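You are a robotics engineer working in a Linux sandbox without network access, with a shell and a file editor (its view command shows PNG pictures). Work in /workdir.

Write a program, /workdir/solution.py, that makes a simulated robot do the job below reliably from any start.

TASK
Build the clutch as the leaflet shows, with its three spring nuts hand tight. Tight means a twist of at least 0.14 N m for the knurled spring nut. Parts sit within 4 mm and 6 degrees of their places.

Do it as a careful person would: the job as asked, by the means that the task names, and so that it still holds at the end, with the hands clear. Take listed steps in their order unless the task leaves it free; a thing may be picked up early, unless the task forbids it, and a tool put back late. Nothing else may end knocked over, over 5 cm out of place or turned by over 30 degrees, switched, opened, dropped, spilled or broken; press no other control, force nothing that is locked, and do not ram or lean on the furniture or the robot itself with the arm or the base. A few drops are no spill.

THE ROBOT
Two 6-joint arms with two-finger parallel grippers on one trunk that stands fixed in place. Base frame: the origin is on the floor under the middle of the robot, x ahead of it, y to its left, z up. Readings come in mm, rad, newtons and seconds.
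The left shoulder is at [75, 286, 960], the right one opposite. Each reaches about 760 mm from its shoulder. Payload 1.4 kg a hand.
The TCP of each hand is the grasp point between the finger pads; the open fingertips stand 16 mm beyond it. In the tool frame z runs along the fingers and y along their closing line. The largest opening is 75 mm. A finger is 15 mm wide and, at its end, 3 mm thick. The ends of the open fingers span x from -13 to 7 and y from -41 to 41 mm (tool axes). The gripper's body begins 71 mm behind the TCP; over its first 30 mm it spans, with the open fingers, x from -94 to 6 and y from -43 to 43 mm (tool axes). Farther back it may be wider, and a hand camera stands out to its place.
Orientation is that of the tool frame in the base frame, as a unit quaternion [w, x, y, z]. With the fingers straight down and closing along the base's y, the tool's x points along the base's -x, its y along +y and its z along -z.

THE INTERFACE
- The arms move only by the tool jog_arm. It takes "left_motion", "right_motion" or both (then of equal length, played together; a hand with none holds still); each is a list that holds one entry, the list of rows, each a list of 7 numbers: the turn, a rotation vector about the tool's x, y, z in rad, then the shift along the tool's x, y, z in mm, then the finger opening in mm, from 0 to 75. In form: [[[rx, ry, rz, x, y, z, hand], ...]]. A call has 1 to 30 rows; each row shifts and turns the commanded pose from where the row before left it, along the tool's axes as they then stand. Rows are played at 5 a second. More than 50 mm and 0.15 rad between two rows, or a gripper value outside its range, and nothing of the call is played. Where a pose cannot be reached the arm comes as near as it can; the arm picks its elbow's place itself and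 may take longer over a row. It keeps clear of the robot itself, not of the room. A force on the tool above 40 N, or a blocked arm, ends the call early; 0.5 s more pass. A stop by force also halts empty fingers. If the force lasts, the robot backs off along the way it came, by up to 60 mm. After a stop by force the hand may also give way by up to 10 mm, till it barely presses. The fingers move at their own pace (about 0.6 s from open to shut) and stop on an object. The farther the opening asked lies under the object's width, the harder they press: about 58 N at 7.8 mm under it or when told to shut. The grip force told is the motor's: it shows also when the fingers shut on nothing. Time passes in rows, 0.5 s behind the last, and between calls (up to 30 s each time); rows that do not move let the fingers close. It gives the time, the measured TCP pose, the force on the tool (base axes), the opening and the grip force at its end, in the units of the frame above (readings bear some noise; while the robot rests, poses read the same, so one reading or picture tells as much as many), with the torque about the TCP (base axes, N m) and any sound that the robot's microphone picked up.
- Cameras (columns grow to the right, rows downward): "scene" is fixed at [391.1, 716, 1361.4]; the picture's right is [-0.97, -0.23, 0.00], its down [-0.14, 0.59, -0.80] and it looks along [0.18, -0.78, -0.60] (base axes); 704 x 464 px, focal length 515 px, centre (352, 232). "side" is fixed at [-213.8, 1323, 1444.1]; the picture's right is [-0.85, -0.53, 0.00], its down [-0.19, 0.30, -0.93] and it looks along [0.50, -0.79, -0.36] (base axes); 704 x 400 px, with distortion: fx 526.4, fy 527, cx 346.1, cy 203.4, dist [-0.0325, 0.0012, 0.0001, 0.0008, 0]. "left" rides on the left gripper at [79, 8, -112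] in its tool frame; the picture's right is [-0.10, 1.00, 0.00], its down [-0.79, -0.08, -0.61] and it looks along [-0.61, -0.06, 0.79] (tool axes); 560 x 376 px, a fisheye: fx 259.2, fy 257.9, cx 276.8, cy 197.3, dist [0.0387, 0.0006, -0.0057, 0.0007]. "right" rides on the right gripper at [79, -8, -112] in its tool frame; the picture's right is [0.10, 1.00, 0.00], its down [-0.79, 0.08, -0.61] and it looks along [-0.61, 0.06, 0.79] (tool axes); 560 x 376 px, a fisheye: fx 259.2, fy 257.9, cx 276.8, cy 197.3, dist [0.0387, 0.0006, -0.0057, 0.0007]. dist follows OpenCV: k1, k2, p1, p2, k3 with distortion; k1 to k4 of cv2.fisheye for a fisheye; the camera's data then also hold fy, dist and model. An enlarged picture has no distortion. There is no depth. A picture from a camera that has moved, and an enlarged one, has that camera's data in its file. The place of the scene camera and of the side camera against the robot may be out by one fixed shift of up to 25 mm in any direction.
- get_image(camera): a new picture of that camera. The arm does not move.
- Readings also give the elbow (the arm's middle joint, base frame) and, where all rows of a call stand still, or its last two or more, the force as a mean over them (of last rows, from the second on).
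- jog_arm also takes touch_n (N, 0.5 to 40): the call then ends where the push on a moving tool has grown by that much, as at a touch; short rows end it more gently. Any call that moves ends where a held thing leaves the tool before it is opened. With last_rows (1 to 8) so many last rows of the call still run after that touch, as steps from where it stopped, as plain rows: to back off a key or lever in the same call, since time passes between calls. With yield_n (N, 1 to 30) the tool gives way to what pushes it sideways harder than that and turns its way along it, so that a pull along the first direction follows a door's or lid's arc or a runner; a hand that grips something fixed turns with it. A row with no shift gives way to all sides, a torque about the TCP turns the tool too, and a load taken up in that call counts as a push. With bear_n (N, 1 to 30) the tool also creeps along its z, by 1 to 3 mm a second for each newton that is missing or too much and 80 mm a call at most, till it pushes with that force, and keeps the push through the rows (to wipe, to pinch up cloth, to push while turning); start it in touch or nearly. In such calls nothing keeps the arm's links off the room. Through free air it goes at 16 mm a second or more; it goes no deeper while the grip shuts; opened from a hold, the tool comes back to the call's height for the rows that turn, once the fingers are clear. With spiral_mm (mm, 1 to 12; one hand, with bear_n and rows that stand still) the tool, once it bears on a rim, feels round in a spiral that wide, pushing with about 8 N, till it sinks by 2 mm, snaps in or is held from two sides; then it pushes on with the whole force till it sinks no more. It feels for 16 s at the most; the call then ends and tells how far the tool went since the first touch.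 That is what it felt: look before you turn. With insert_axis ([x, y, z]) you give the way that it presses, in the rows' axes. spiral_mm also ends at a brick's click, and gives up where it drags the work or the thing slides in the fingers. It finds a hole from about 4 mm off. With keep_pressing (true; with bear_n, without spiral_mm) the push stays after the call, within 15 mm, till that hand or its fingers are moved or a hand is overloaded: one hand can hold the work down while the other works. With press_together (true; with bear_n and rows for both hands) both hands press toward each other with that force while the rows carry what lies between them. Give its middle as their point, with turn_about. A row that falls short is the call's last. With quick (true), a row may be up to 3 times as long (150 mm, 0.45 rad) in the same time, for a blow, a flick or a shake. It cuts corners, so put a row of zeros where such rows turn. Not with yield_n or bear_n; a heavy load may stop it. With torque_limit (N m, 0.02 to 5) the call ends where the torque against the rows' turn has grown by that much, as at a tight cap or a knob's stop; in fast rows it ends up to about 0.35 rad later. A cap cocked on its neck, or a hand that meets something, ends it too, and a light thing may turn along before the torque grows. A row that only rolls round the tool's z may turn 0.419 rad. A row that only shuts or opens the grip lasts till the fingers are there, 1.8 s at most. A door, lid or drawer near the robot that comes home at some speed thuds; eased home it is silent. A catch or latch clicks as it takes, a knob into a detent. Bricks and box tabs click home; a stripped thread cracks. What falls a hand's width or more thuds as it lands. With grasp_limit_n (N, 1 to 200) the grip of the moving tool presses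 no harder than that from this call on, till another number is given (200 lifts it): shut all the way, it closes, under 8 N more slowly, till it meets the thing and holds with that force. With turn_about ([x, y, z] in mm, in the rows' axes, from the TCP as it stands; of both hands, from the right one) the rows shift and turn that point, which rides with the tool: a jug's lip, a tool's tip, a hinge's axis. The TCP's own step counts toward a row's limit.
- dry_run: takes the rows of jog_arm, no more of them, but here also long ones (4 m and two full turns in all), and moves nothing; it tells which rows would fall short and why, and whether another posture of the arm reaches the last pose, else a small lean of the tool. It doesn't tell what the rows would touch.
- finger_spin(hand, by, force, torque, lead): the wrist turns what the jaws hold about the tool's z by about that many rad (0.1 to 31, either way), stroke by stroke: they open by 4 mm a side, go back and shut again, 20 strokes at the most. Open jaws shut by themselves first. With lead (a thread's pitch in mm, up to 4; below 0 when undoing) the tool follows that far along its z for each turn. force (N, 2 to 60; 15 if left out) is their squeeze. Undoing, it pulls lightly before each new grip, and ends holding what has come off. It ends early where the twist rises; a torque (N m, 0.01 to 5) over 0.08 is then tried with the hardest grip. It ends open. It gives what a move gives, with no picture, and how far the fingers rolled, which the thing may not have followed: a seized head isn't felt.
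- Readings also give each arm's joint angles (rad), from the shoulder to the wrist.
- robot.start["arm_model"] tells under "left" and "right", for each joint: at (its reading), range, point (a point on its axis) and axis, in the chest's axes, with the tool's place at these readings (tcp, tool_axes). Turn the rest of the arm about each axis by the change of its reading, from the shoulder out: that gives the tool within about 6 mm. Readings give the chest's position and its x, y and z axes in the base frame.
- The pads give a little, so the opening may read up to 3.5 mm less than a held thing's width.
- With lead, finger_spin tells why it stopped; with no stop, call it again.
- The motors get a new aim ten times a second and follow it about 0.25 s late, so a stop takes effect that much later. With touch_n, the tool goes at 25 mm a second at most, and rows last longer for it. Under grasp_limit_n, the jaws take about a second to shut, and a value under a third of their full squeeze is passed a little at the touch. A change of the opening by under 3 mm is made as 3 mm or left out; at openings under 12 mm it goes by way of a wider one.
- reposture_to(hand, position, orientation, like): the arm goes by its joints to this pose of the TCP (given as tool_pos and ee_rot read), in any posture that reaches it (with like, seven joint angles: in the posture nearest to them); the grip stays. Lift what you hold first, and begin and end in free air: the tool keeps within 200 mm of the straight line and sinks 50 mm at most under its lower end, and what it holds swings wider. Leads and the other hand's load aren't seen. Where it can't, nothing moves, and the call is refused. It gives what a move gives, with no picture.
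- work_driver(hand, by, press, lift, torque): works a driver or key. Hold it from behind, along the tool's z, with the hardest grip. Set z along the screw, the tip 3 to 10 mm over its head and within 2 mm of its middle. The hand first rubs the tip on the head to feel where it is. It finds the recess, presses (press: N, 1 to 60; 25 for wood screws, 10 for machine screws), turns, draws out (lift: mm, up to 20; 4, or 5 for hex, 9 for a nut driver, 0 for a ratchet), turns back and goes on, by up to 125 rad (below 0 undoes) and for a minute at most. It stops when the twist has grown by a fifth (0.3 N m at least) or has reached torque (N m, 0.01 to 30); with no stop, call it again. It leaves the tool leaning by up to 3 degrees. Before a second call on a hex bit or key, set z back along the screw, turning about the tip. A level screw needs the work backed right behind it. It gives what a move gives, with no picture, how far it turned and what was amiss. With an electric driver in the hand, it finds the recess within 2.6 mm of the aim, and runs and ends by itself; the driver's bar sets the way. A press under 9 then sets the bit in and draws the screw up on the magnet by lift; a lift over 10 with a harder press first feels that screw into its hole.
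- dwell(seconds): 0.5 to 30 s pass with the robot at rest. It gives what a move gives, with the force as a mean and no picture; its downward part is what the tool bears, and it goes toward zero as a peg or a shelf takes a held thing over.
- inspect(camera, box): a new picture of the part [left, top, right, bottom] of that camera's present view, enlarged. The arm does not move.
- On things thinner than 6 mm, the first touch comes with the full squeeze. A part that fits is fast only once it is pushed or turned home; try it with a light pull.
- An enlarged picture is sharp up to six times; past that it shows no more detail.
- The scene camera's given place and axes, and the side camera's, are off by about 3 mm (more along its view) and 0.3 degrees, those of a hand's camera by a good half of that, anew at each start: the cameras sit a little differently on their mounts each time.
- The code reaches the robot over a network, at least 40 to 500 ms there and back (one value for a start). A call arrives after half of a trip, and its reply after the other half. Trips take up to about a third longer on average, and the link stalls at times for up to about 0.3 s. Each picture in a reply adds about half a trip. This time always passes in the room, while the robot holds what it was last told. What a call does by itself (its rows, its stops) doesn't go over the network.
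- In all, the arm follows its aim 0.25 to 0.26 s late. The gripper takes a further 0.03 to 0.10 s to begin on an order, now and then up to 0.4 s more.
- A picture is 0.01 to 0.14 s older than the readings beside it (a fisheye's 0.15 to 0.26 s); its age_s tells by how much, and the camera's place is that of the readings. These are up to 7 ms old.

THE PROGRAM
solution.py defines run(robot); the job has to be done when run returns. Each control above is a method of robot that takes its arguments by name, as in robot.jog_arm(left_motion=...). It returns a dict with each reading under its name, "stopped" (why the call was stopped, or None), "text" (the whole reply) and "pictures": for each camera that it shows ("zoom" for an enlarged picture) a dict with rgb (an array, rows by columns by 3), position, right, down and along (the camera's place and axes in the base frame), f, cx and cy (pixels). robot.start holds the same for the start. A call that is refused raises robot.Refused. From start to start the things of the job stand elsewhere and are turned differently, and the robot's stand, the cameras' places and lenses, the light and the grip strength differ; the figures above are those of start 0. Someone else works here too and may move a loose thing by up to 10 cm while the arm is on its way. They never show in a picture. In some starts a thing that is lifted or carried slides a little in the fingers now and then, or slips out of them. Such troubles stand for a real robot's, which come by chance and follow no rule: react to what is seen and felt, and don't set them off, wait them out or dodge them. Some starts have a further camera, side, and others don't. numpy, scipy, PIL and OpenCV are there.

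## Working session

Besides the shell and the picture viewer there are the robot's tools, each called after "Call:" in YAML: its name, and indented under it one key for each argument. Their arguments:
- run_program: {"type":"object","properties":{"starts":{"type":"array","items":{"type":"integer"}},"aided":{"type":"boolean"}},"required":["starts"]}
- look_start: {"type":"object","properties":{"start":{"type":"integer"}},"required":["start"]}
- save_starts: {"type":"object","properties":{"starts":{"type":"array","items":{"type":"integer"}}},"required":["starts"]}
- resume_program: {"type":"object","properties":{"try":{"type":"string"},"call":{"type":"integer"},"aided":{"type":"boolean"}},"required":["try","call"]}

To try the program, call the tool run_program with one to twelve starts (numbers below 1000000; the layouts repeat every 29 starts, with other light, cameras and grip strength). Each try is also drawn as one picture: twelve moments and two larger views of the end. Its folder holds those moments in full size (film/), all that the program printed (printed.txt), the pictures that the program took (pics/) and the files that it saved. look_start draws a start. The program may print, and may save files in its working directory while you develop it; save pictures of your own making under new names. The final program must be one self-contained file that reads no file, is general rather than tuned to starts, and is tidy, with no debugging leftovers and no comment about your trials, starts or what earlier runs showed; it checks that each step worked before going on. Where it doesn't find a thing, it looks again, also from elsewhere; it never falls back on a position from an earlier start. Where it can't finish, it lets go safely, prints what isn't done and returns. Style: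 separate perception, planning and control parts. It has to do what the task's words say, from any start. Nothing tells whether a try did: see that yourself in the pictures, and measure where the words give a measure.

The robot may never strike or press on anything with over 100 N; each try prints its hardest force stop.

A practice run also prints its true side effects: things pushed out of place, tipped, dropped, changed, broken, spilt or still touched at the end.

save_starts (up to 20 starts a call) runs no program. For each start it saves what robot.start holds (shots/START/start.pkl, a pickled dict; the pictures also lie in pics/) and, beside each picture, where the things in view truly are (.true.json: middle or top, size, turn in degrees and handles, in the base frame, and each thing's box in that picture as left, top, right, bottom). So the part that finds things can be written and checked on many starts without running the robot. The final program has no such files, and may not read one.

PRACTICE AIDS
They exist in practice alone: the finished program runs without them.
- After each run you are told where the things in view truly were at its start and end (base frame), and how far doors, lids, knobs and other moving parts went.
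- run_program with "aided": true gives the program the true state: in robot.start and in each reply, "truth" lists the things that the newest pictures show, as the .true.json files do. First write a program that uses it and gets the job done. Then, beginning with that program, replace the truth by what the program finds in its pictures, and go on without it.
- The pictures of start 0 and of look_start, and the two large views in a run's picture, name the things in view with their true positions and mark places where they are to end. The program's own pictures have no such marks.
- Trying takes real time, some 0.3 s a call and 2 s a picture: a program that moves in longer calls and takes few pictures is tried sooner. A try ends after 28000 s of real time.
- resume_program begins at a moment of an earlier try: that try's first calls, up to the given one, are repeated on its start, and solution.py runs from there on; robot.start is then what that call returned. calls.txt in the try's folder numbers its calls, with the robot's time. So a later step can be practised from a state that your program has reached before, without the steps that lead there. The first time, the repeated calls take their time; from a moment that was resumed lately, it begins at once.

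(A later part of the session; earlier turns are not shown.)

```bash
cd /workdir && cat src/c_vision.py
```

```text
from b_shapes import *


# ======================================================================================
# PERCEPTION 1: cameras, and fitting a model's edges to a picture
# ======================================================================================
def sample(image, pixels):
    """Bilinear values of an image at an array of pixel coordinates."""
    grid = (pixels.reshape(pixels.shape[0], -1, 2) - 0.5).astype(np.float32)
    values = cv2.remap(image, grid, None, cv2.INTER_LINEAR, borderMode=cv2.BORDER_REPLICATE)
    return values.reshape(pixels.shape[:-1] + image.shape[2:])


class View:
    """A picture with its lens, the pose that was read for it and the pose that it is believed to have."""

    def __init__(self, camera, picture):
        self.camera = camera
        self.rgb = picture["rgb"]
        self.size = np.array(self.rgb.shape[1::-1])
        axes = np.array([picture["right"], picture["down"], picture["along"]]).T
        self.read_pose = frame(picture["position"], Rotation.from_matrix(axes).as_matrix())
        self.pose = self.read_pose
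        self.focal = np.array([picture["f"], picture.get("fy", picture["f"])])
        self.centre = np.array([picture["cx"], picture["cy"]])
        self.model, self.dist = picture.get("model"), picture.get("dist")
        self.blockers = []
        self.cache = {}

    @property
    def eye(self):
        return self.pose[:3, 3]

    def project(self, points, pose=None):
        q = apply(inv(self.pose if pose is None else pose), points)
        if self.model == "fisheye":
            r = np.maximum(np.hypot(q[..., 0], q[..., 1]), 1e-9)
            t = np.arctan2(r, q[..., 2])
            xy = q[..., :2] * (t * np.polyval(np.r_[self.dist[3::-1], 1], t * t) / r)[..., None]
        else:
            xy = q[..., :2] / np.maximum(q[..., 2:], 1e-3)
            if self.model:
                r2 = np.minimum((xy * xy).sum(-1, keepdims=True), 4.0)
                xy = xy * (1 + r2 * (self.dist[0] + r2 * self.dist[1]))
        return xy * self.focal + self.centre

    def ground(self, pixel, height):
        """The point at a height (or at each of some heights) that shows at a pixel of an enlarged picture."""
        ray = self.pose[:3, :3] @ np.r_[(pixel - self.centre) / self.focal, 1.0]
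        return self.eye + np.multiply.outer((height - self.eye[2]) / min(ray[2], -0.05), ray)

    def covers(self, pixels, border=3):
        return ((pixels > border) & (pixels < self.size - border)).all(-1)

    def scale_at(self, point):
        """Pixels per mm at a point."""
        return self.focal[0] / max(float((point - self.eye) @ self.pose[:3, 2]), 20.0)

    def gradients(self, blur):
        if blur not in self.cache:
            image = np.log(cv2.GaussianBlur(self.rgb.astype(np.float32), (0, 0), blur) + 25)
            self.cache[blur] = [cv2.Sobel(image, cv2.CV_32F, *order, scale=blur / 8) for order in ((1, 0), (0, 1))]
        return self.cache[blur]

    def orientations(self, spread):
        """Edge directions as doubled-angle vectors, evened out for contrast and then spread."""
        key = ("orientations", spread)
        if key not in self.cache:
            gx, gy = self.gradients(1.5)
            xx, yy, xy = (gx * gx).sum(2), (gy * gy).sum(2), (gx * gy).sum(2)
            level = cv2.GaussianBlur(np.sqrt(xx + yy), (0, 0), 4.5) + 0.015
            field = np.dstack([xx - yy, 2 * xy]) / (xx + yy + level ** 2)[..., None]
            self.cache[key] = cv2.GaussianBlur(field, (0, 0), spread)
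        return self.cache[key]

    def unexplained(self, solids, spread):
        """The edge directions without the edges of some solids."""
        field = self.orientations(0.5).copy()
        for shape, pose in solids:
            points, tangents = self.outline(shape, pose)
            strokes = self.project(apply(pose, points[:, None] + tangents[:, None] * [[-2.8], [2.8]]))
            cv2.polylines(field, list(strokes.astype(np.int32)), False, (0, 0), int(1.5 * self.scale_at(pose[:3, 3])) + 4)
        return cv2.GaussianBlur(field, (0, 0), spread)

    def hidden(self, points, blockers=()):
        out = np.zeros(len(points), bool)
        for shape, pose in (*self.blockers, *blockers):
            back = inv(pose)
            out[~out] = shape.hides(apply(back, points[~out]), apply(back, self.eye))
        return out

    def shows(self, points, share=1.0):
        """Whether that share of some points is in the picture and not behind a hand."""
        return np.mean(self.covers(self.project(points)) & ~self.hidden(points)) >= share

    def faces(self, pose):
        """Whether a flat thing at a pose shows its upper face rather than its edge."""
        return unit(self.eye - pose[:3, 3]) @ pose[:3, 2] > 0.35

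    def outline(self, shape, pose, blockers=(), coarse_only=False):
        """The visible edge points of a shape with their tangents, in the shape's frame."""
        points, tangents, coarse = shape.edges(apply(inv(pose), self.eye))
        world = apply(pose, points)
        across = np.linalg.norm(np.cross(tangents @ pose[:3, :3].T, unit(world - self.eye)), axis=1)
        seen = self.covers(self.project(world)) & (across > 0.25) & (coarse | (not coarse_only))
        seen[seen] = ~self.hidden(world[seen], [(shape, pose), *blockers])
        return points[seen], tangents[seen]

    def trace(self, points, tangents, pose):
        """Pixels and image normals of edge points."""
        pixels = self.project(apply(pose, points))
        along = unit(self.project(apply(pose, points + 0.1 * tangents)) - pixels)
        return pixels, np.c_[-along[:, 1], along[:, 0]]

    def edge_candidates(self, pixels, normals, reach, blur):
        """For each point the offsets and strengths of the four best edges along its normal."""
        step = max(1.0, 0.7 * blur)
        offsets = np.arange(-int(reach / step) - 1, int(reach / step) + 2) * step
        gx, gy = (sample(g, pixels[:, None] + normals[:, None] * offsets[:, None]) for g in self.gradients(blur))
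        across = ((gx * normals[:, :1, None] + gy * normals[:, 1:, None]) ** 2).sum(2)
        agreement = across / ((gx * gx + gy * gy).sum(2) + 1e-9)
        e = np.sqrt(across)
        before, here, after = e[:, :-2], e[:, 1:-1], e[:, 2:]
        strength = ((here > before) & (here >= after)) * here ** 2 / (here ** 2 + 0.025 ** 2) * agreement[:, 1:-1] ** 4
        refined = offsets[1:-1] + step * np.clip(0.5 * (before - after) / np.minimum(before - 2 * here + after, -1e-9),
                                                 -0.5, 0.5)
        best = np.argsort(-strength, 1)[:, :4]
        return np.take_along_axis(refined, best, 1), np.take_along_axis(strength, best, 1)


class Fit:
    """A fitted pose, the share of its edges that were found, their count and the information that they give."""

    def __init__(self, pose, quality=0.0, count=0, information=np.zeros((6, 6)), surprise=0.0, pull=np.zeros(6)):
        self.pose, self.quality, self.count = pose, quality, count
        self.information, self.surprise, self.pull = information, surprise, pull

    @property
    def score(self):
        return self.quality - 0.002 * self.surprise


def spread(shift, turn_deg, R=np.eye(3)):
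    """A pose covariance from standard deviations along and about the axes R."""
    sigma = np.r_[np.broadcast_to(shift, 3), rad(np.broadcast_to(turn_deg, 3))]
    axes = np.kron(np.eye(2), R)
    return axes @ np.diag(sigma ** 2) @ axes.T


def lever(arm):
    """Maps a small motion about one point to the same motion about that point plus arm."""
    L = np.eye(6)
    L[:3, 3:] = -skew(arm)
    return L


def slide(view, shape, pose, reach_mm, blockers=()):
    """The pose shifted across the line of sight to where the shape's main edges match best, and how well."""
    points, tangents = view.outline(shape, pose, blockers, coarse_only=True)
    if len(points) < 12:
        return pose, 0.0
    pixels, n = view.trace(points, tangents, pose)
    scale = view.scale_at(apply(pose, points.mean(0)))
    reach = int(min(reach_mm * scale, 260)) + 1
    cells = pixels.astype(int)
    low, high = cells.min(0), cells.max(0) + 1
    pattern = np.zeros((high[1] - low[1], high[0] - low[0], 2), np.float32)
    np.add.at(pattern, tuple((cells - low).T[::-1]), np.c_[n[:, 0] ** 2 - n[:, 1] ** 2, 2 * n[:, 0] * n[:, 1]])
    field = cv2.copyMakeBorder(view.orientations(3.0), *[reach] * 4, cv2.BORDER_CONSTANT)
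    match = cv2.matchTemplate(field[low[1]:high[1] + 2 * reach, low[0]:high[0] + 2 * reach], pattern, cv2.TM_CCORR)
    move = np.array(cv2.minMaxLoc(match)[3]) - reach
    return shifted(pose, view.pose[:3, :2] @ move / scale), float(match.max()) / len(points)


WIDE = ((20, 2.5, 8.0), (10, 1.5, 4.0), (6, 1.2, 2.2), (4, 1.2, 1.3))
NARROW = WIDE[1:]


def refine(views, shape, pose, prior, covariance, blockers=(), stages=NARROW):
    """Robust least squares on the distances from the shape's edges to the edges in one or more views."""
    stiffness = np.linalg.inv(covariance)
    for stage, (reach, blur, sigma) in enumerate(stages):
        if stage in (0, len(stages) - 1):
            outlines = [view.outline(shape, pose, blockers) for view in views]
        rows, offsets, strengths = [], [], []
        for view, (points, tangents) in zip(views, outlines):
            if len(points):
                pixels, normals = view.trace(points, tangents, pose)
                world = apply(pose, points)
                slope = np.stack([((view.project(world + 0.01 * e) - pixels) * normals).sum(1) for e in np.eye(3)], 1)
                rows.append(100 * np.c_[slope, np.cross(world - pose[:3, 3], slope)])
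                found = view.edge_candidates(pixels, normals, reach, blur)
                offsets.append(found[0])
                strengths.append(found[1])
        if sum(map(len, rows)) < 15:
            return Fit(pose)
        J, offsets, strengths = np.vstack(rows), np.vstack(offsets), np.vstack(strengths)
        step, to_prior = np.zeros(6), offset(prior, pose)
        for _ in range(10):
            miss = offsets - (J @ step)[:, None]
            pull = strengths * np.exp(-0.5 * (miss / sigma) ** 2)
            total = pull.sum(1)
            weight = total / (total + 0.15)
            information = (J.T * weight) @ J / (3 * sigma ** 2)
            gradient = J.T @ ((pull * miss).sum(1) / (total + 0.15)) / (3 * sigma ** 2)
            step += np.linalg.solve(information + stiffness, gradient + stiffness @ (to_prior - step))
        pose = nudged(pose, step)
    away = offset(pose, prior)
    return Fit(pose, float(weight.mean()), len(weight), information, float(away @ stiffness @ away), stiffness @ away)


def locate(view, shape, prior, covariance, blockers=(), guesses=None, good=1.0):
    """The best fit of a shape in a view, tried from its expected pose or from several guesses."""
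    reach = 3 * np.sqrt(np.linalg.eigvalsh(covariance[:3, :3])[-1])
    best = Fit(prior)
    for guess in guesses or [prior]:
        starts = [guess]
        slid = slide(view, shape, guess, reach, blockers)[0]
        if norm(slid[:3, 3] - guess[:3, 3]) * view.scale_at(guess[:3, 3]) > 3:
            starts.insert(0, slid)
        for start, stages in itertools.product(starts, (NARROW, WIDE)):
            fit = refine([view], shape, start, prior, covariance, blockers, stages)
            if fit.score > best.score:
                best = fit
            if best.score > good:
                break
        if best.score > good:
            break
    return polish(view, shape, best, prior, covariance, blockers)


def polish(view, shape, fit, prior, covariance, blockers):
    """The best of a fit and its lookalikes."""
    if not fit.count:
        return fit
    end_on = shape is SPRING and SPRING.end_on(apply(inv(fit.pose), view.eye))
    starts = [fit.pose] + ([] if end_on else shape.lookalikes(fit.pose))
    return max((refine([view], shape, start, prior, covariance, blockers, NARROW[1:]) for start in starts),
               key=lambda other: other.score)


def matches(view, field, shape, poses, yaws):
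    """For many poses of a shape: how well its main edges agree with a field of edge directions at the best of some
    turns about its axis, and the poses so turned. A pose that is seen edge-on counts for nothing."""
    scores, spins = np.zeros((len(yaws), len(poses))), np.array([frame(R=rot_z(yaw)) for yaw in yaws])
    for row, spin in zip(scores, spins):
        eye = apply(inv(frame(poses[:, :3, 3].mean(0)) @ spin), view.eye)
        points, tangents, coarse = shape.edges(eye)
        chosen = np.flatnonzero(coarse & ~shape.hides(points, eye))
        chosen = chosen[np.linspace(0, len(chosen) - 1, 110).astype(int)]
        for first in range(0, len(poses), 500):
            batch = (poses[first:first + 500] @ spin).transpose(0, 2, 1)
            world = points[chosen] @ batch[:, :3, :3] + batch[:, 3:, :3]
            pixels = view.project(world)
            u, v = np.moveaxis(unit(view.project(world + tangents[chosen] @ batch[:, :3, :3]) - pixels), -1, 0)
            found = sample(field, pixels)
            agreement = (found[..., 0] * (v * v - u * u) - found[..., 1] * 2 * u * v) * view.covers(pixels)
            facing = (unit(view.eye - batch[:, 3, :3]) * batch[:, 2, :3]).sum(1)
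            row[first:first + 500] = agreement.mean(1) * np.clip(facing / 0.4, 0.0, 1.0)
    return scores.max(0), poses @ spins[scores.argmax(0)]


def grid(centre, half, step):
    return centre + np.stack(np.meshgrid(*(np.arange(-h, h + 1, step) for h in half), [0.0]), -1).reshape(-1, 3)


def peaks(scores, poses, count, spacing):
    """The best of some scored poses that are a spacing apart, the best first."""
    best = []
    for _ in range(count):
        best.append(poses[scores.argmax()])
        scores = np.where(np.linalg.norm(poses[:, :3, 3] - best[-1][:3, 3], axis=1) < spacing, -1.0, scores)
    return best


def scan(view, shape, centre, half, yaws, count=3):
    """The level poses around a centre at which a shape's main edges match best, the best first."""
    scale = view.scale_at(centre)
    step = max(3.0, 2.5 / scale)
    field = view.orientations(round(0.7 * step * scale))
    return peaks(*matches(view, field, shape, frames(grid(centre, half, step), np.eye(3)), yaws), count, 50.0)
```

```bash
cd /workdir && cat src/i_work.py src/j_job.py
```

```text
from h_look import *


# ======================================================================================
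# CONTROL 3: picking, placing and turning
# ======================================================================================
SQUEEZE = {FRICTION: 25.0, STEEL: 25.0, PRESSURE: 50.0, LIFTER: 30.0, CUP: 30.0, SPRING: 25.0, NUT: 30.0}
RUNNING_SQUEEZE, TIGHTENING_SQUEEZE, HARDEST_SQUEEZE, TIGHT_TWIST = 14.0, 45.0, 55.0, 0.2
# For each part: the height of the opening that it goes into, and how well (mm, degrees) it is lined up there.
ENTRIES = {FRICTION: (WALL_TOP, 0.55, 0.6), STEEL: (WALL_TOP, 0.55, 0.8), LIFTER: (BOSS_TOP, 0.5, 1.5),
           PRESSURE: (HUB_TOP, 0.5, 0.6), CUP: (PRESSURE_TOP, 0.5, 1.2), SPRING: (CUP_SEAT + CUP.height, 0.6, 1.2),
           NUT: (STUD_TOP, 0.4, 0.8)}


class Worker:
    def __init__(self, rig, world, scout, planner):
        self.rig, self.world, self.scout, self.planner = rig, world, scout, planner
        self.estimator = rig.estimator

    def approach(self, arm, thing, tool, opening, look):
        """Bring the open fingers down around the followed thing, looking at it on the way; tool is the planned pose."""
        world, planned = self.world, thing.pose

        def goal(height=0.0):
            return shifted(thing.shape.untwisted(world.part, planned) @ inv(planned) @ tool, height * UP)
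        tips = lowest(tool, hand(round(opening)).corners[:2].reshape(-1, 3))
        above = 7.0 + (thing.shape.bounds(planned)[:, 2].max() - tips if thing.shape is not PRESSURE else 11.0)
        arm.travel(goal(above + 40), opening)
        seen = look()
        arm.shift(arm.miss(goal(above + 2), PAD))
        arm.note_lead()
        again = look()
        if not (seen if again is None else again):
            raise Lost(f"the {thing.shape.name} is no longer where it was", thing.middle)
        arm.settle(goal(above), PAD, 1.0, 4.0, 1.0)
        if arm.lower(goal(), PAD, 5.0) > 5.0 and arm.lower(goal(), PAD, most=10.0) > 5.0:
            raise Trouble(f"the fingers have met something over the {thing.shape.name}")
        before = goal()
        if look() is False or norm(offset(goal(), before)[:3]) > 4:
            raise Trouble(f"the {thing.shape.name} moved as the fingers came down")
        if not arm.settle(goal(), PAD, 1.0, 1.0, 1.2) and not arm.settle(goal(), PAD, 1.8, 1.8, 2.0, tries=5):
            raise Trouble(f"the fingers did not get around the {thing.shape.name}")

    def pick(self, move, thing):
        arm, world = move.arm, self.world
        way = max(thing.shape.ways_up(thing.pose), key=lambda pose: pose[:3, 2] @ move.pick.part[:3, 2])
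        if way is not thing.pose:
            self.estimator.reference["part"] = self.estimator.reference["part"] @ inv(thing.pose) @ way
            thing.pose = world.part
        self.approach(arm, thing, move.pick.tool, move.pick.opening,
                      lambda: world.sight(self.scout.part_view(arm.name), thing))
        tell("before grip", world, thing)  # DEV
        if move.grip.grounded:
            arm.lower(shifted(arm.pose, -3.0 * UP), PAD, 2.0, most=5.0)
        arm.set_opening(0.0, grasp_limit_n=SQUEEZE[thing.shape])
        log("grip", arm.gap, "expected", move.grip.width, move.grip.grounded)  # DEV
        if not -4.0 < arm.gap - move.grip.width < 2.5:
            arm.set_opening(move.pick.opening)
            world.unfollow()
            raise Trouble(f"the grip on the {thing.shape.name} failed")
        self.estimator.hand_over(arm)
        self.estimator.loosen("part", world.slip([0.4, 1.2, 0.4], [2.0, 1.0, 2.0]))
        arm.load, arm.load_gap = thing.shape, arm.gap
        arm.shift(45 * UP, 6.0)
        if world.sight(self.scout.part_view(arm.name, 14.0), thing) is False:
            raise Trouble(f"the {thing.shape.name} does not sit well in the hand")
        log("in hand", fmt(offset(thing.shape.untwisted(self.estimator.local("part"), inv(move.pick.tool) @ thing.pose), inv(move.pick.tool) @ thing.pose)))  # DEV

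    def aim(self, hold, wanted):
        """The tool pose that gives the held part a wanted pose, and the part's foot in the tool's frame."""
        held = self.world.followed.shape.untwisted(self.estimator.local("part"), inv(hold.tool) @ hold.part)
        return wanted @ inv(held), held[:3, 3]

    def let_go(self, arm, opening):
        """Open the fingers and rise clear; the part stays on the map where it was."""
        self.estimator.hand_over(None)
        arm.load = None
        arm.set_opening(opening)
        arm.shift((30 + max(arm.pressing, 0)) * UP, 5.0)

    def withdraw(self):
        """Take empty hands straight up out of the work."""
        self.world.unfollow()
        for arm in self.rig.arms.values():
            if lowest(arm.pose, arm.outline) < TABLE_Z + STUD_TOP + 20:
                if arm.opening == 0 and arm.gap > 1:
                    arm.set_opening(arm.gap + 8.0)
                arm.shift((30 + max(arm.pressing, 0)) * UP, 5.0)

    def put_down(self, arm, thing, width, rest):
        """Set the held thing down at a resting pose on the bench."""
        hold = self.planner.placing(arm, thing, width, rest=rest)
        if hold is None:
            raise Trouble(f"the {thing.shape.name} cannot be put down as it sits in the hand")
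        arm.travel(self.aim(hold, shifted(hold.part, 20 * UP))[0])
        self.scout.sight_fixtures(arm, rest[:3, 3])
        self.world.sight(self.scout.part_view(arm.name), thing)
        arm.settle(*self.aim(hold, shifted(hold.part, 10 * UP)), 2.0, 4.0, 1.2)
        arm.lower(*self.aim(hold, shifted(hold.part, -0.7 * UP)), most=4.0)
        self.let_go(arm, hold.opening)
        self.world.unfollow()
        if tilt_of(rest) < 0.1:
            thing.pose = rest @ frame(R=rot_z(yaw_of(thing.pose)))
        tell("put down", self.world, thing)  # DEV

    def unload(self, arm, thing):
        """Get a part out of the hand after a mishap: upright if it can be, else gently on free ground as it is."""
        world, shape = self.world, thing.shape
        arm.shift(40 * UP, 5.0)
        self.estimator.loosen("part", world.slip(3.0, 10.0))
        if arm.gap > 6 and world.sight(self.scout.part_view(arm.name, 20.0), thing):
            for rest in self.planner.standing(thing):
                if self.planner.placing(arm, thing, arm.gap + 1.0, rest=rest):
                    return self.put_down(arm, thing, arm.gap + 1.0, rest)
        hanging = shape in PLATES and arm.gap < 6
        if hanging:
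            world.assume_hanging()
        spot, tool = self.planner.dumping(arm, thing, rad(25) * hanging)
        if tool is None:
            raise Trouble(f"there is no place to put the {shape.name} down")
        arm.travel(shifted(tool, 25 * UP))
        arm.lower(shifted(tool, -10 * hanging * UP), PAD, most=5.0)
        self.let_go(arm, min(arm.gap + 15.0, 75.0))
        raise Lost(f"the {shape.name} had to be laid down", spot)

    def abandon(self, arm):
        """Lower the held part straight down onto whatever is under it, and let go."""
        arm.lower(shifted(arm.pose, (TABLE_Z - lowest(arm.pose, arm.outline)) * UP), PAD, 6.0, most=5.0)
        self.let_go(arm, min(arm.gap + 15.0, 75.0))

    def line_up(self, arm, hold, wanted, cameras):
        """Hold the part at a pose in the basket's frame, as pictures taken at rest confirm."""
        _, across, turn_deg = ENTRIES[self.world.followed.shape]
        for _ in range(5):
            arm.settle(*self.aim(hold, self.world.basket @ wanted), across, 2.5, turn_deg)
            if self.scout.watch(arm, cameras) is False:
                raise Trouble("the part in the hand cannot be seen")
            miss = arm.miss(*self.aim(hold, self.world.basket @ wanted))
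            log("  lined", fmt(miss))  # DEV
            if norm(miss[:2]) < across + 0.15 and norm(miss[3:]) < rad(1.3 * turn_deg):
                return
            cameras = ()
        if norm(miss[:2]) > 2.5:
            raise Trouble("the part in the hand cannot be lined up")

    def enter(self, arm, hold, entry, goal):
        """Line the held part up over an opening at some height, and lower it to a pose in the basket's frame."""
        world, depth = self.world, goal[2, 3]
        hover = shifted(goal, max(entry + 4.5 - depth, 0.0) * UP)
        allowed = max(entry - 1.5 - depth, 2.0) if world.followed.shape is not CUP else 4.5
        for _ in range(4):
            self.line_up(arm, hold, hover, (arm.other.name,))
            left = arm.lower(*self.aim(hold, world.basket @ goal), patience=2)
            if left > allowed:
                log("BLOCKED", left)  # DEV
                arm.feel_about()
                left = arm.lower(*self.aim(hold, world.basket @ goal), patience=2)
            tell("lowered", world, world.followed)  # DEV
            if left < allowed:
                return
            log("STILL BLOCKED", left)  # DEV
            arm.shift((hover[2, 3] - depth - left + arm.pressing + 4) * UP, 3.0)
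            self.estimator.loosen("part", world.slip(0.7, 2.0))
        raise Trouble(f"the {world.followed.shape.name} does not go in")

    def insert(self, arm, thing, width, seat):
        """Lower the held part into its seat as far as the fingers allow, and tell the pose at which it was let go."""
        world, shape = self.world, thing.shape
        hold = self.planner.placing(arm, thing, width, seat=seat)
        if hold is None:
            raise Trouble(f"the {shape.name} cannot be seated as it sits in the hand")
        release, entry = inv(world.basket) @ hold.part, ENTRIES[shape][0]
        log("placing", fpose(release), "pitch %.0f" % deg(np.arccos(-hold.tool[2, 2])), "cost", hold.cost)  # DEV

        def at(height):
            return frame([*release[:2, 3], height], release[:3, :3])
        high = self.aim(hold, world.basket @ at(STUD_TOP + 10))[0]
        self.scout.post_witness(arm, [shifted(high, 60 * UP), hold.tool])
        arm.travel(high)
        if not self.scout.watch(arm, (arm.other.name,)):
            raise Trouble(f"the {shape.name} is not seen over the basket")
        hover = at(max(entry + 5.0, release[2, 3]))
        if shape is CUP:
            self.enter(arm, hold, STUD_TOP, hover)
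        elif shape is not NUT:
            arm.settle(*self.aim(hold, world.basket @ at(STUD_TOP + 8)), 1.0, 4.0, 1.2)
            if arm.lower(*self.aim(hold, world.basket @ shifted(hover, UP)), 7.0, patience=2) > 4:
                raise Trouble(f"the {shape.name} has met something")
        self.enter(arm, hold, entry, shifted(release, -UP * (shape is NUT)))
        if shape is NUT:
            arm.play(self.turn_commands(arm, world.part[:3, 3], rad(-40), rad(5)))
        else:
            world.sight(self.scout.part_view(arm.name), thing)
        release = inv(world.basket) @ world.part
        log("release", fpose(release))  # DEV
        self.let_go(arm, hold.opening)
        return release

    @staticmethod
    def turn_commands(arm, axis_point, angle, step):
        """Commands that turn the tool about the vertical through a point, and follow a thread of 1 mm."""
        start, lag = arm.pose, offset(arm.command, arm.read)
        count = int(np.ceil(abs(angle) / step))
        turns = angle * np.arange(1, count + 1) / count
        poses = [shifted(turned(start, a * UP, axis_point), a / (2 * np.pi) * UP) for a in turns]
        return [nudged(arm.reading_for(pose), lag) for pose in poses]

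    def reach_nut(self, nut):
        """Bring open fingers around a nut on its stud, at the start of a stroke; tell the arm, the grip and the stroke."""
        plan = self.planner.strokes(nut, 4.0) or self.planner.strokes(nut, 2.0) or self.planner.strokes(nut, 0.5)
        if plan is None:
            raise Trouble("a nut is out of reach")
        arm, grip, stroke = plan
        log("strokes", arm.name, "pitch %.0f" % deg(np.arccos(-grip[2, 2])), "stroke %.0f" % deg(stroke))  # DEV
        nut.pose = frame(nut.pose[:3, 3])
        tool = nut.pose @ grip
        self.scout.post_witness(arm, [shifted(tool, 60 * UP), tool, turned(tool, -stroke * UP, nut.pose[:3, 3])])
        self.world.loose.append(nut)
        self.estimator.track("part", nut.pose, spread([0.5, 0.5, 1.5], [0.5, 0.5, 0.1]))
        self.world.followed = nut
        self.approach(arm, nut, tool, NUT_OPENING, lambda: self.scout.watch(arm) or None)
        return arm, grip, stroke

    @staticmethod
    def way_back(commands, sinking=0.0):
        """The commands of a stroke backward, in an arch over the neighbours, to end lower by what the nut has sunk."""
        shares = np.linspace(0, 1, len(commands))[1:]
        return [shifted(pose, (4.0 * np.sin(np.pi * s) - sinking * s) * UP) for pose, s in zip(commands[-2::-1], shares)]

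    @staticmethod
    def check_stroke(arm, tool, stopped):
        miss = arm.miss(tool, PAD)
        log("  stroke", fmt(miss))  # DEV
        if stopped or norm(miss[:2]) > 5.0 or norm(miss[3:]) > rad(3.0):
            raise Trouble("the hand has caught on something while turning a nut")

    def run_down(self, nut):
        """Turn a nut down its stud with a light grip, stroke by stroke, until it no longer sinks."""
        arm, grip, stroke = self.reach_nut(nut)
        foot, start = self.world.part[:3, 3], self.world.part[2, 3]
        turned_by = 0.0
        while turned_by < 2 * np.pi * (start - TABLE_Z - NUT_SEAT + 0.3):
            there = [arm.command] + self.turn_commands(arm, foot, -stroke, 0.135)
            back = self.way_back(there, stroke / (2 * np.pi))
            openings = [0.0] * (len(there) + 1) + [NUT_OPENING] * (len(back) + 2)
            stopped = arm.play(there + there[-1:] * 2 + back + back[-1:], openings, grasp_limit_n=RUNNING_SQUEEZE)
            turned_by += stroke - rad(3)
            foot[2] = max(start - turned_by / (2 * np.pi), TABLE_Z + NUT_SEAT)
            self.check_stroke(arm, frame(foot) @ grip, stopped)
            arm.settle(frame(foot) @ grip, PAD, 1.5, 2.0, 2.5, tries=3)
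        self.world.followed.pose = frame(foot)
        tell("run down", self.world, nut)  # DEV
        return arm, frame(foot) @ grip, stroke

    def feel_stroke(self, arm, tool, foot, stroke, squeeze=None):
        """Make one clockwise stroke in short moves, idle or with a squeeze; tell the twist felt after each move."""
        arm.settle(tool, PAD, 1.0, 1.5, 2.5, tries=4)
        start, there, twists = arm.command, self.turn_commands(arm, foot, -stroke, rad(3)), []
        if squeeze:
            arm.set_opening(0.0, grasp_limit_n=squeeze)
        for chunk in np.array_split(there, 5):
            if arm.play(list(chunk)):
                raise Trouble("a stroke on a nut was cut short")
            twists.append(arm.twist_about(foot))
            log("    felt", "%.1f" % deg(offset(arm.pose, tool)[5]), arm.gap, arm.torque, arm.force)  # DEV
        if squeeze and arm.gap < 12:
            raise Trouble("the fingers have missed a nut")
        arm.set_opening(NUT_OPENING)
        self.check_stroke(arm, tool, arm.play(self.way_back([start] + there[::-2][::-1]) + [start]))
        return np.array(twists)

    def tighten(self, arm, tool, foot, stroke):
        """Turn with a firm grip until the twist, beyond that of an idle stroke, is high in two strokes out of three.

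        Tell the twist that both of them reached."""
        stroke, peaks, reached = min(stroke, rad(60)), [], 0.0
        idle = self.feel_stroke(arm, tool, foot, stroke)
        while len(peaks) < 12 and reached <= TIGHT_TWIST:
            weak = sum(peak <= TIGHT_TWIST for peak in peaks)
            squeeze = min(TIGHTENING_SQUEEZE + 5.0 * max(weak - 1, 0), HARDEST_SQUEEZE)
            twists = self.feel_stroke(arm, tool, foot, stroke, squeeze) - idle
            log("  tighten", twists, "idle", idle, squeeze)  # DEV
            peaks.append(float(np.sort(twists)[-2:].mean()))
            reached = sorted([0.0, *peaks[-3:]])[-2]
        return reached
from i_work import *


# ======================================================================================
# THE JOB
# ======================================================================================
class Hopeless(Exception):
    """The job cannot be finished."""


MISHAPS = (Trouble, ArithmeticError, LookupError, RuntimeError, ValueError, cv2.error)


class Job:
    def __init__(self, robot):
        self.rig = Rig(robot)
        self.world = World(self.rig.estimator)
        self.scout = Scout(self.rig, self.world)
        self.planner = Planner(self.rig.arms.values(), self.world)
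        self.worker = Worker(self.rig, self.world, self.scout, self.planner)
        self.lost = None

    def choose(self, shape):
        """The loose part to move next: the handiest one of a shape, or what is in its way."""
        world, lost, self.lost = self.world, self.lost, None
        if lost:
            self.scout.search(*lost)
        if all(thing.shape is not shape for thing in world.loose):
            self.scout.search([shape])

        def rank(thing):
            in_place = world.rest_height(thing) == RAIL_Z if shape in PLATES else world.rest_height(thing) is None
            return not world.on_clutch(thing), thing.failures // 2, in_place, thing.failures, -thing.middle[1]
        things = sorted((thing for thing in world.loose if thing.shape is shape), key=rank)
        if not things:
            raise Hopeless(f"no {shape.name} was found")
        free = [thing for thing in things if not world.lying_on(thing)]
        strays = [thing for thing in world.loose if world.on_clutch(thing) and thing.shape is not shape]
        return (strays or free or world.lying_on(things[0]))[0]

    @staticmethod
    def guesses(shape, seat, release):
        """Poses that a part may have after it was let go: in its seat, stuck at the entry, or jammed askew."""
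        home = frame(seat[:3, 3], rot_z(yaw_of(release)))
        rise = ENTRIES[shape][0] - seat[2, 3]
        poses = [home, shifted(home, rise * UP)]
        if shape in PLATES:
            poses += [turned(shifted(home, rise / 2 * UP), rise / 115 * heading(a)) for a in np.arange(6) * np.pi / 3]
        if shape is CUP:
            poses += [turned(shifted(home, (rise - 2.0) * UP), rad(15) * heading(a)) for a in np.arange(6) * np.pi / 3]
            poses += [frame(release[:3, 3])]
        if shape is SPRING:
            poses += [home @ frame(R=rot_z(a)) for a in rad([120, -120])]
        return poses

    def confirm(self, arm, thing, seat, release, slipped):
        """The pose in the basket of a part that has left the hand there; it must be in its seat.

        An empty seat looks much like its part, so a part that slipped from the hand has to show more plainly."""
        world, shape = self.world, thing.shape
        world.forget(thing)
        least = 0.6 if slipped and shape is not SPRING else 0.48
        pose = self.scout.find_seated(arm, shape, self.guesses(shape, seat, release), least)
        tell("seated", world, thing, world.basket @ seat)  # DEV
        if at_home(pose, seat):
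            return pose
        if pose is None:
            raise Lost(f"the {shape.name} is not in its seat", world.basket[:3, 3])
        thing.pose = world.basket @ pose
        world.loose.append(thing)
        raise Trouble(f"the {shape.name} has not gone home")

    def screw_down(self, nut, pose):
        """Run a nut down its stud and tighten it, until it is both tight and seen to be down."""
        seat = frame([*pose[:2, 3], NUT_SEAT])
        for _ in range(6):
            nut.pose = self.world.basket @ frame([*seat[:2, 3], pose[2, 3]])
            try:
                arm, tool, stroke = self.worker.run_down(nut)
                twist = self.worker.tighten(arm, tool, nut.pose[:3, 3], stroke)
            except MISHAPS as trouble:
                log("TROUBLE", trouble, "" if isinstance(trouble, Trouble) else "CRASH " + traceback.format_exc())  # DEV
                print(f"Trying again, as {trouble}.")
                arm, twist = self.scout.nearest_arm(nut.middle), 0.0
            self.worker.withdraw()
            self.world.forget(nut)
            pose = self.scout.find_seated(arm, NUT, [shifted(seat, h * UP) for h in (0, 3, 6)])
            log("TIGHT", twist > TIGHT_TWIST, twist)  # DEV
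            if pose is None:
                raise Lost("a nut has come off its stud", nut.middle)
            if twist > TIGHT_TWIST and abs(pose[2, 3] - NUT_SEAT) < 1.2:
                print(f"A nut is down and tight at {twist:.2f} N m.")
                return seat
        raise Hopeless("a nut does not go down its stud")

    def move_part(self, thing, seat):
        """Move a part once: into its seat, to where it can be gripped better, or (without a seat) out of the way."""
        world, shape = self.world, thing.shape
        self.scout.study(thing)
        move, rest = self.planner.next_move(thing, seat)
        if move is None:
            thing.cramped = True
            raise Trouble(f"the {shape.name} cannot be gripped")
        log("MOVE", shape.name, fpose(thing.pose), move.arm.name, "cost", move.cost, "pitch %.0f" % deg(np.arccos(-move.pick.tool[2, 2])), "rest", rest is not None and fpose(rest))  # DEV
        try:
            self.worker.pick(move, thing)
        except Trouble:
            thing.failed_picks.append(move.pick.tool)
            raise
        if rest is not None:
            return self.worker.put_down(move.arm, thing, move.grip.width, rest)
        try:
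            release, slipped = self.worker.insert(move.arm, thing, move.grip.width, seat), False
        except Lost:
            release, slipped = inv(world.basket) @ world.part, True
            if norm((release - seat)[:2, 3]) > 12:
                raise
            self.worker.withdraw()
        pose = self.confirm(move.arm, thing, seat, release, slipped)
        if shape is NUT:
            seat = pose = self.screw_down(thing, frame([*seat[:2, 3], pose[2, 3]]))
        world.built.append((shape, frame([*pose[:2, 3], seat[2, 3]], rot_z(yaw_of(pose)))))

    def recover(self, thing, trouble):
        """Free the hands after a step went wrong, and note where to look for a part that was lost."""
        for _ in range(3):
            log("TROUBLE", trouble, "" if isinstance(trouble, Trouble) else "CRASH " + "".join(traceback.format_exception(trouble)))  # DEV
            print(f"Trying again, as {trouble}.")
            if isinstance(trouble, Lost):
                self.world.forget(thing)
                self.lost = [thing.shape], trouble.place
            try:
                for arm in self.rig.arms.values():
                    if arm.load:
                        self.worker.unload(arm, thing)
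                return self.worker.withdraw()
            except MISHAPS as further:
                trouble = further
        raise Hopeless(str(trouble))

    def fit_next(self):
        """Fit the next part of the leaflet, in as many moves and tries as it takes."""
        count, troubled = len(self.world.built), False
        for _ in range(16):
            thing = None
            try:
                if troubled:
                    self.scout.check_basket()
                thing, troubled = self.choose(LEAFLET[count]), False
                self.move_part(thing, self.planner.seat(thing.shape) if thing.shape is LEAFLET[count] else None)
            except MISHAPS as trouble:
                troubled = True
                if thing:
                    thing.failures += 1
                self.recover(thing, trouble)
            if len(self.world.built) > count:
                return
        raise Hopeless(f"the {LEAFLET[count].name} could not be fitted")

    def assemble(self):
        while len(self.world.built) < len(LEAFLET):
            checkpoint(self, len(self.world.built))  # DEV
            self.fit_next()

    def clear_hands(self):
        """Set down whatever is still held, and take both hands away from the work."""
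        for arm in self.rig.arms.values():
            try:
                if arm.load:
                    self.worker.abandon(arm)
                arm.park()
            except MISHAPS as trouble:
                print(f"The {arm.name} hand was not parked: {trouble}")


def run(robot):
    job = Job(robot)
    try:
        job.scout.survey()
        log("SURVEYED", "missing", [s.name for s in job.world.missing(KINDS)])  # DEV
        job.assemble()
    except (Hopeless, *MISHAPS) as trouble:
        log("GAVE UP", trouble, "" if isinstance(trouble, (Trouble, Hopeless)) else "CRASH " + traceback.format_exc())  # DEV
        left = collections.Counter(shape.name for shape in LEAFLET[len(job.world.built):])
        print(f"Not done, as {trouble}. Not fitted:", ", ".join(f"{count} x {name}" for name, count in left.items()))
    job.clear_hands()
```

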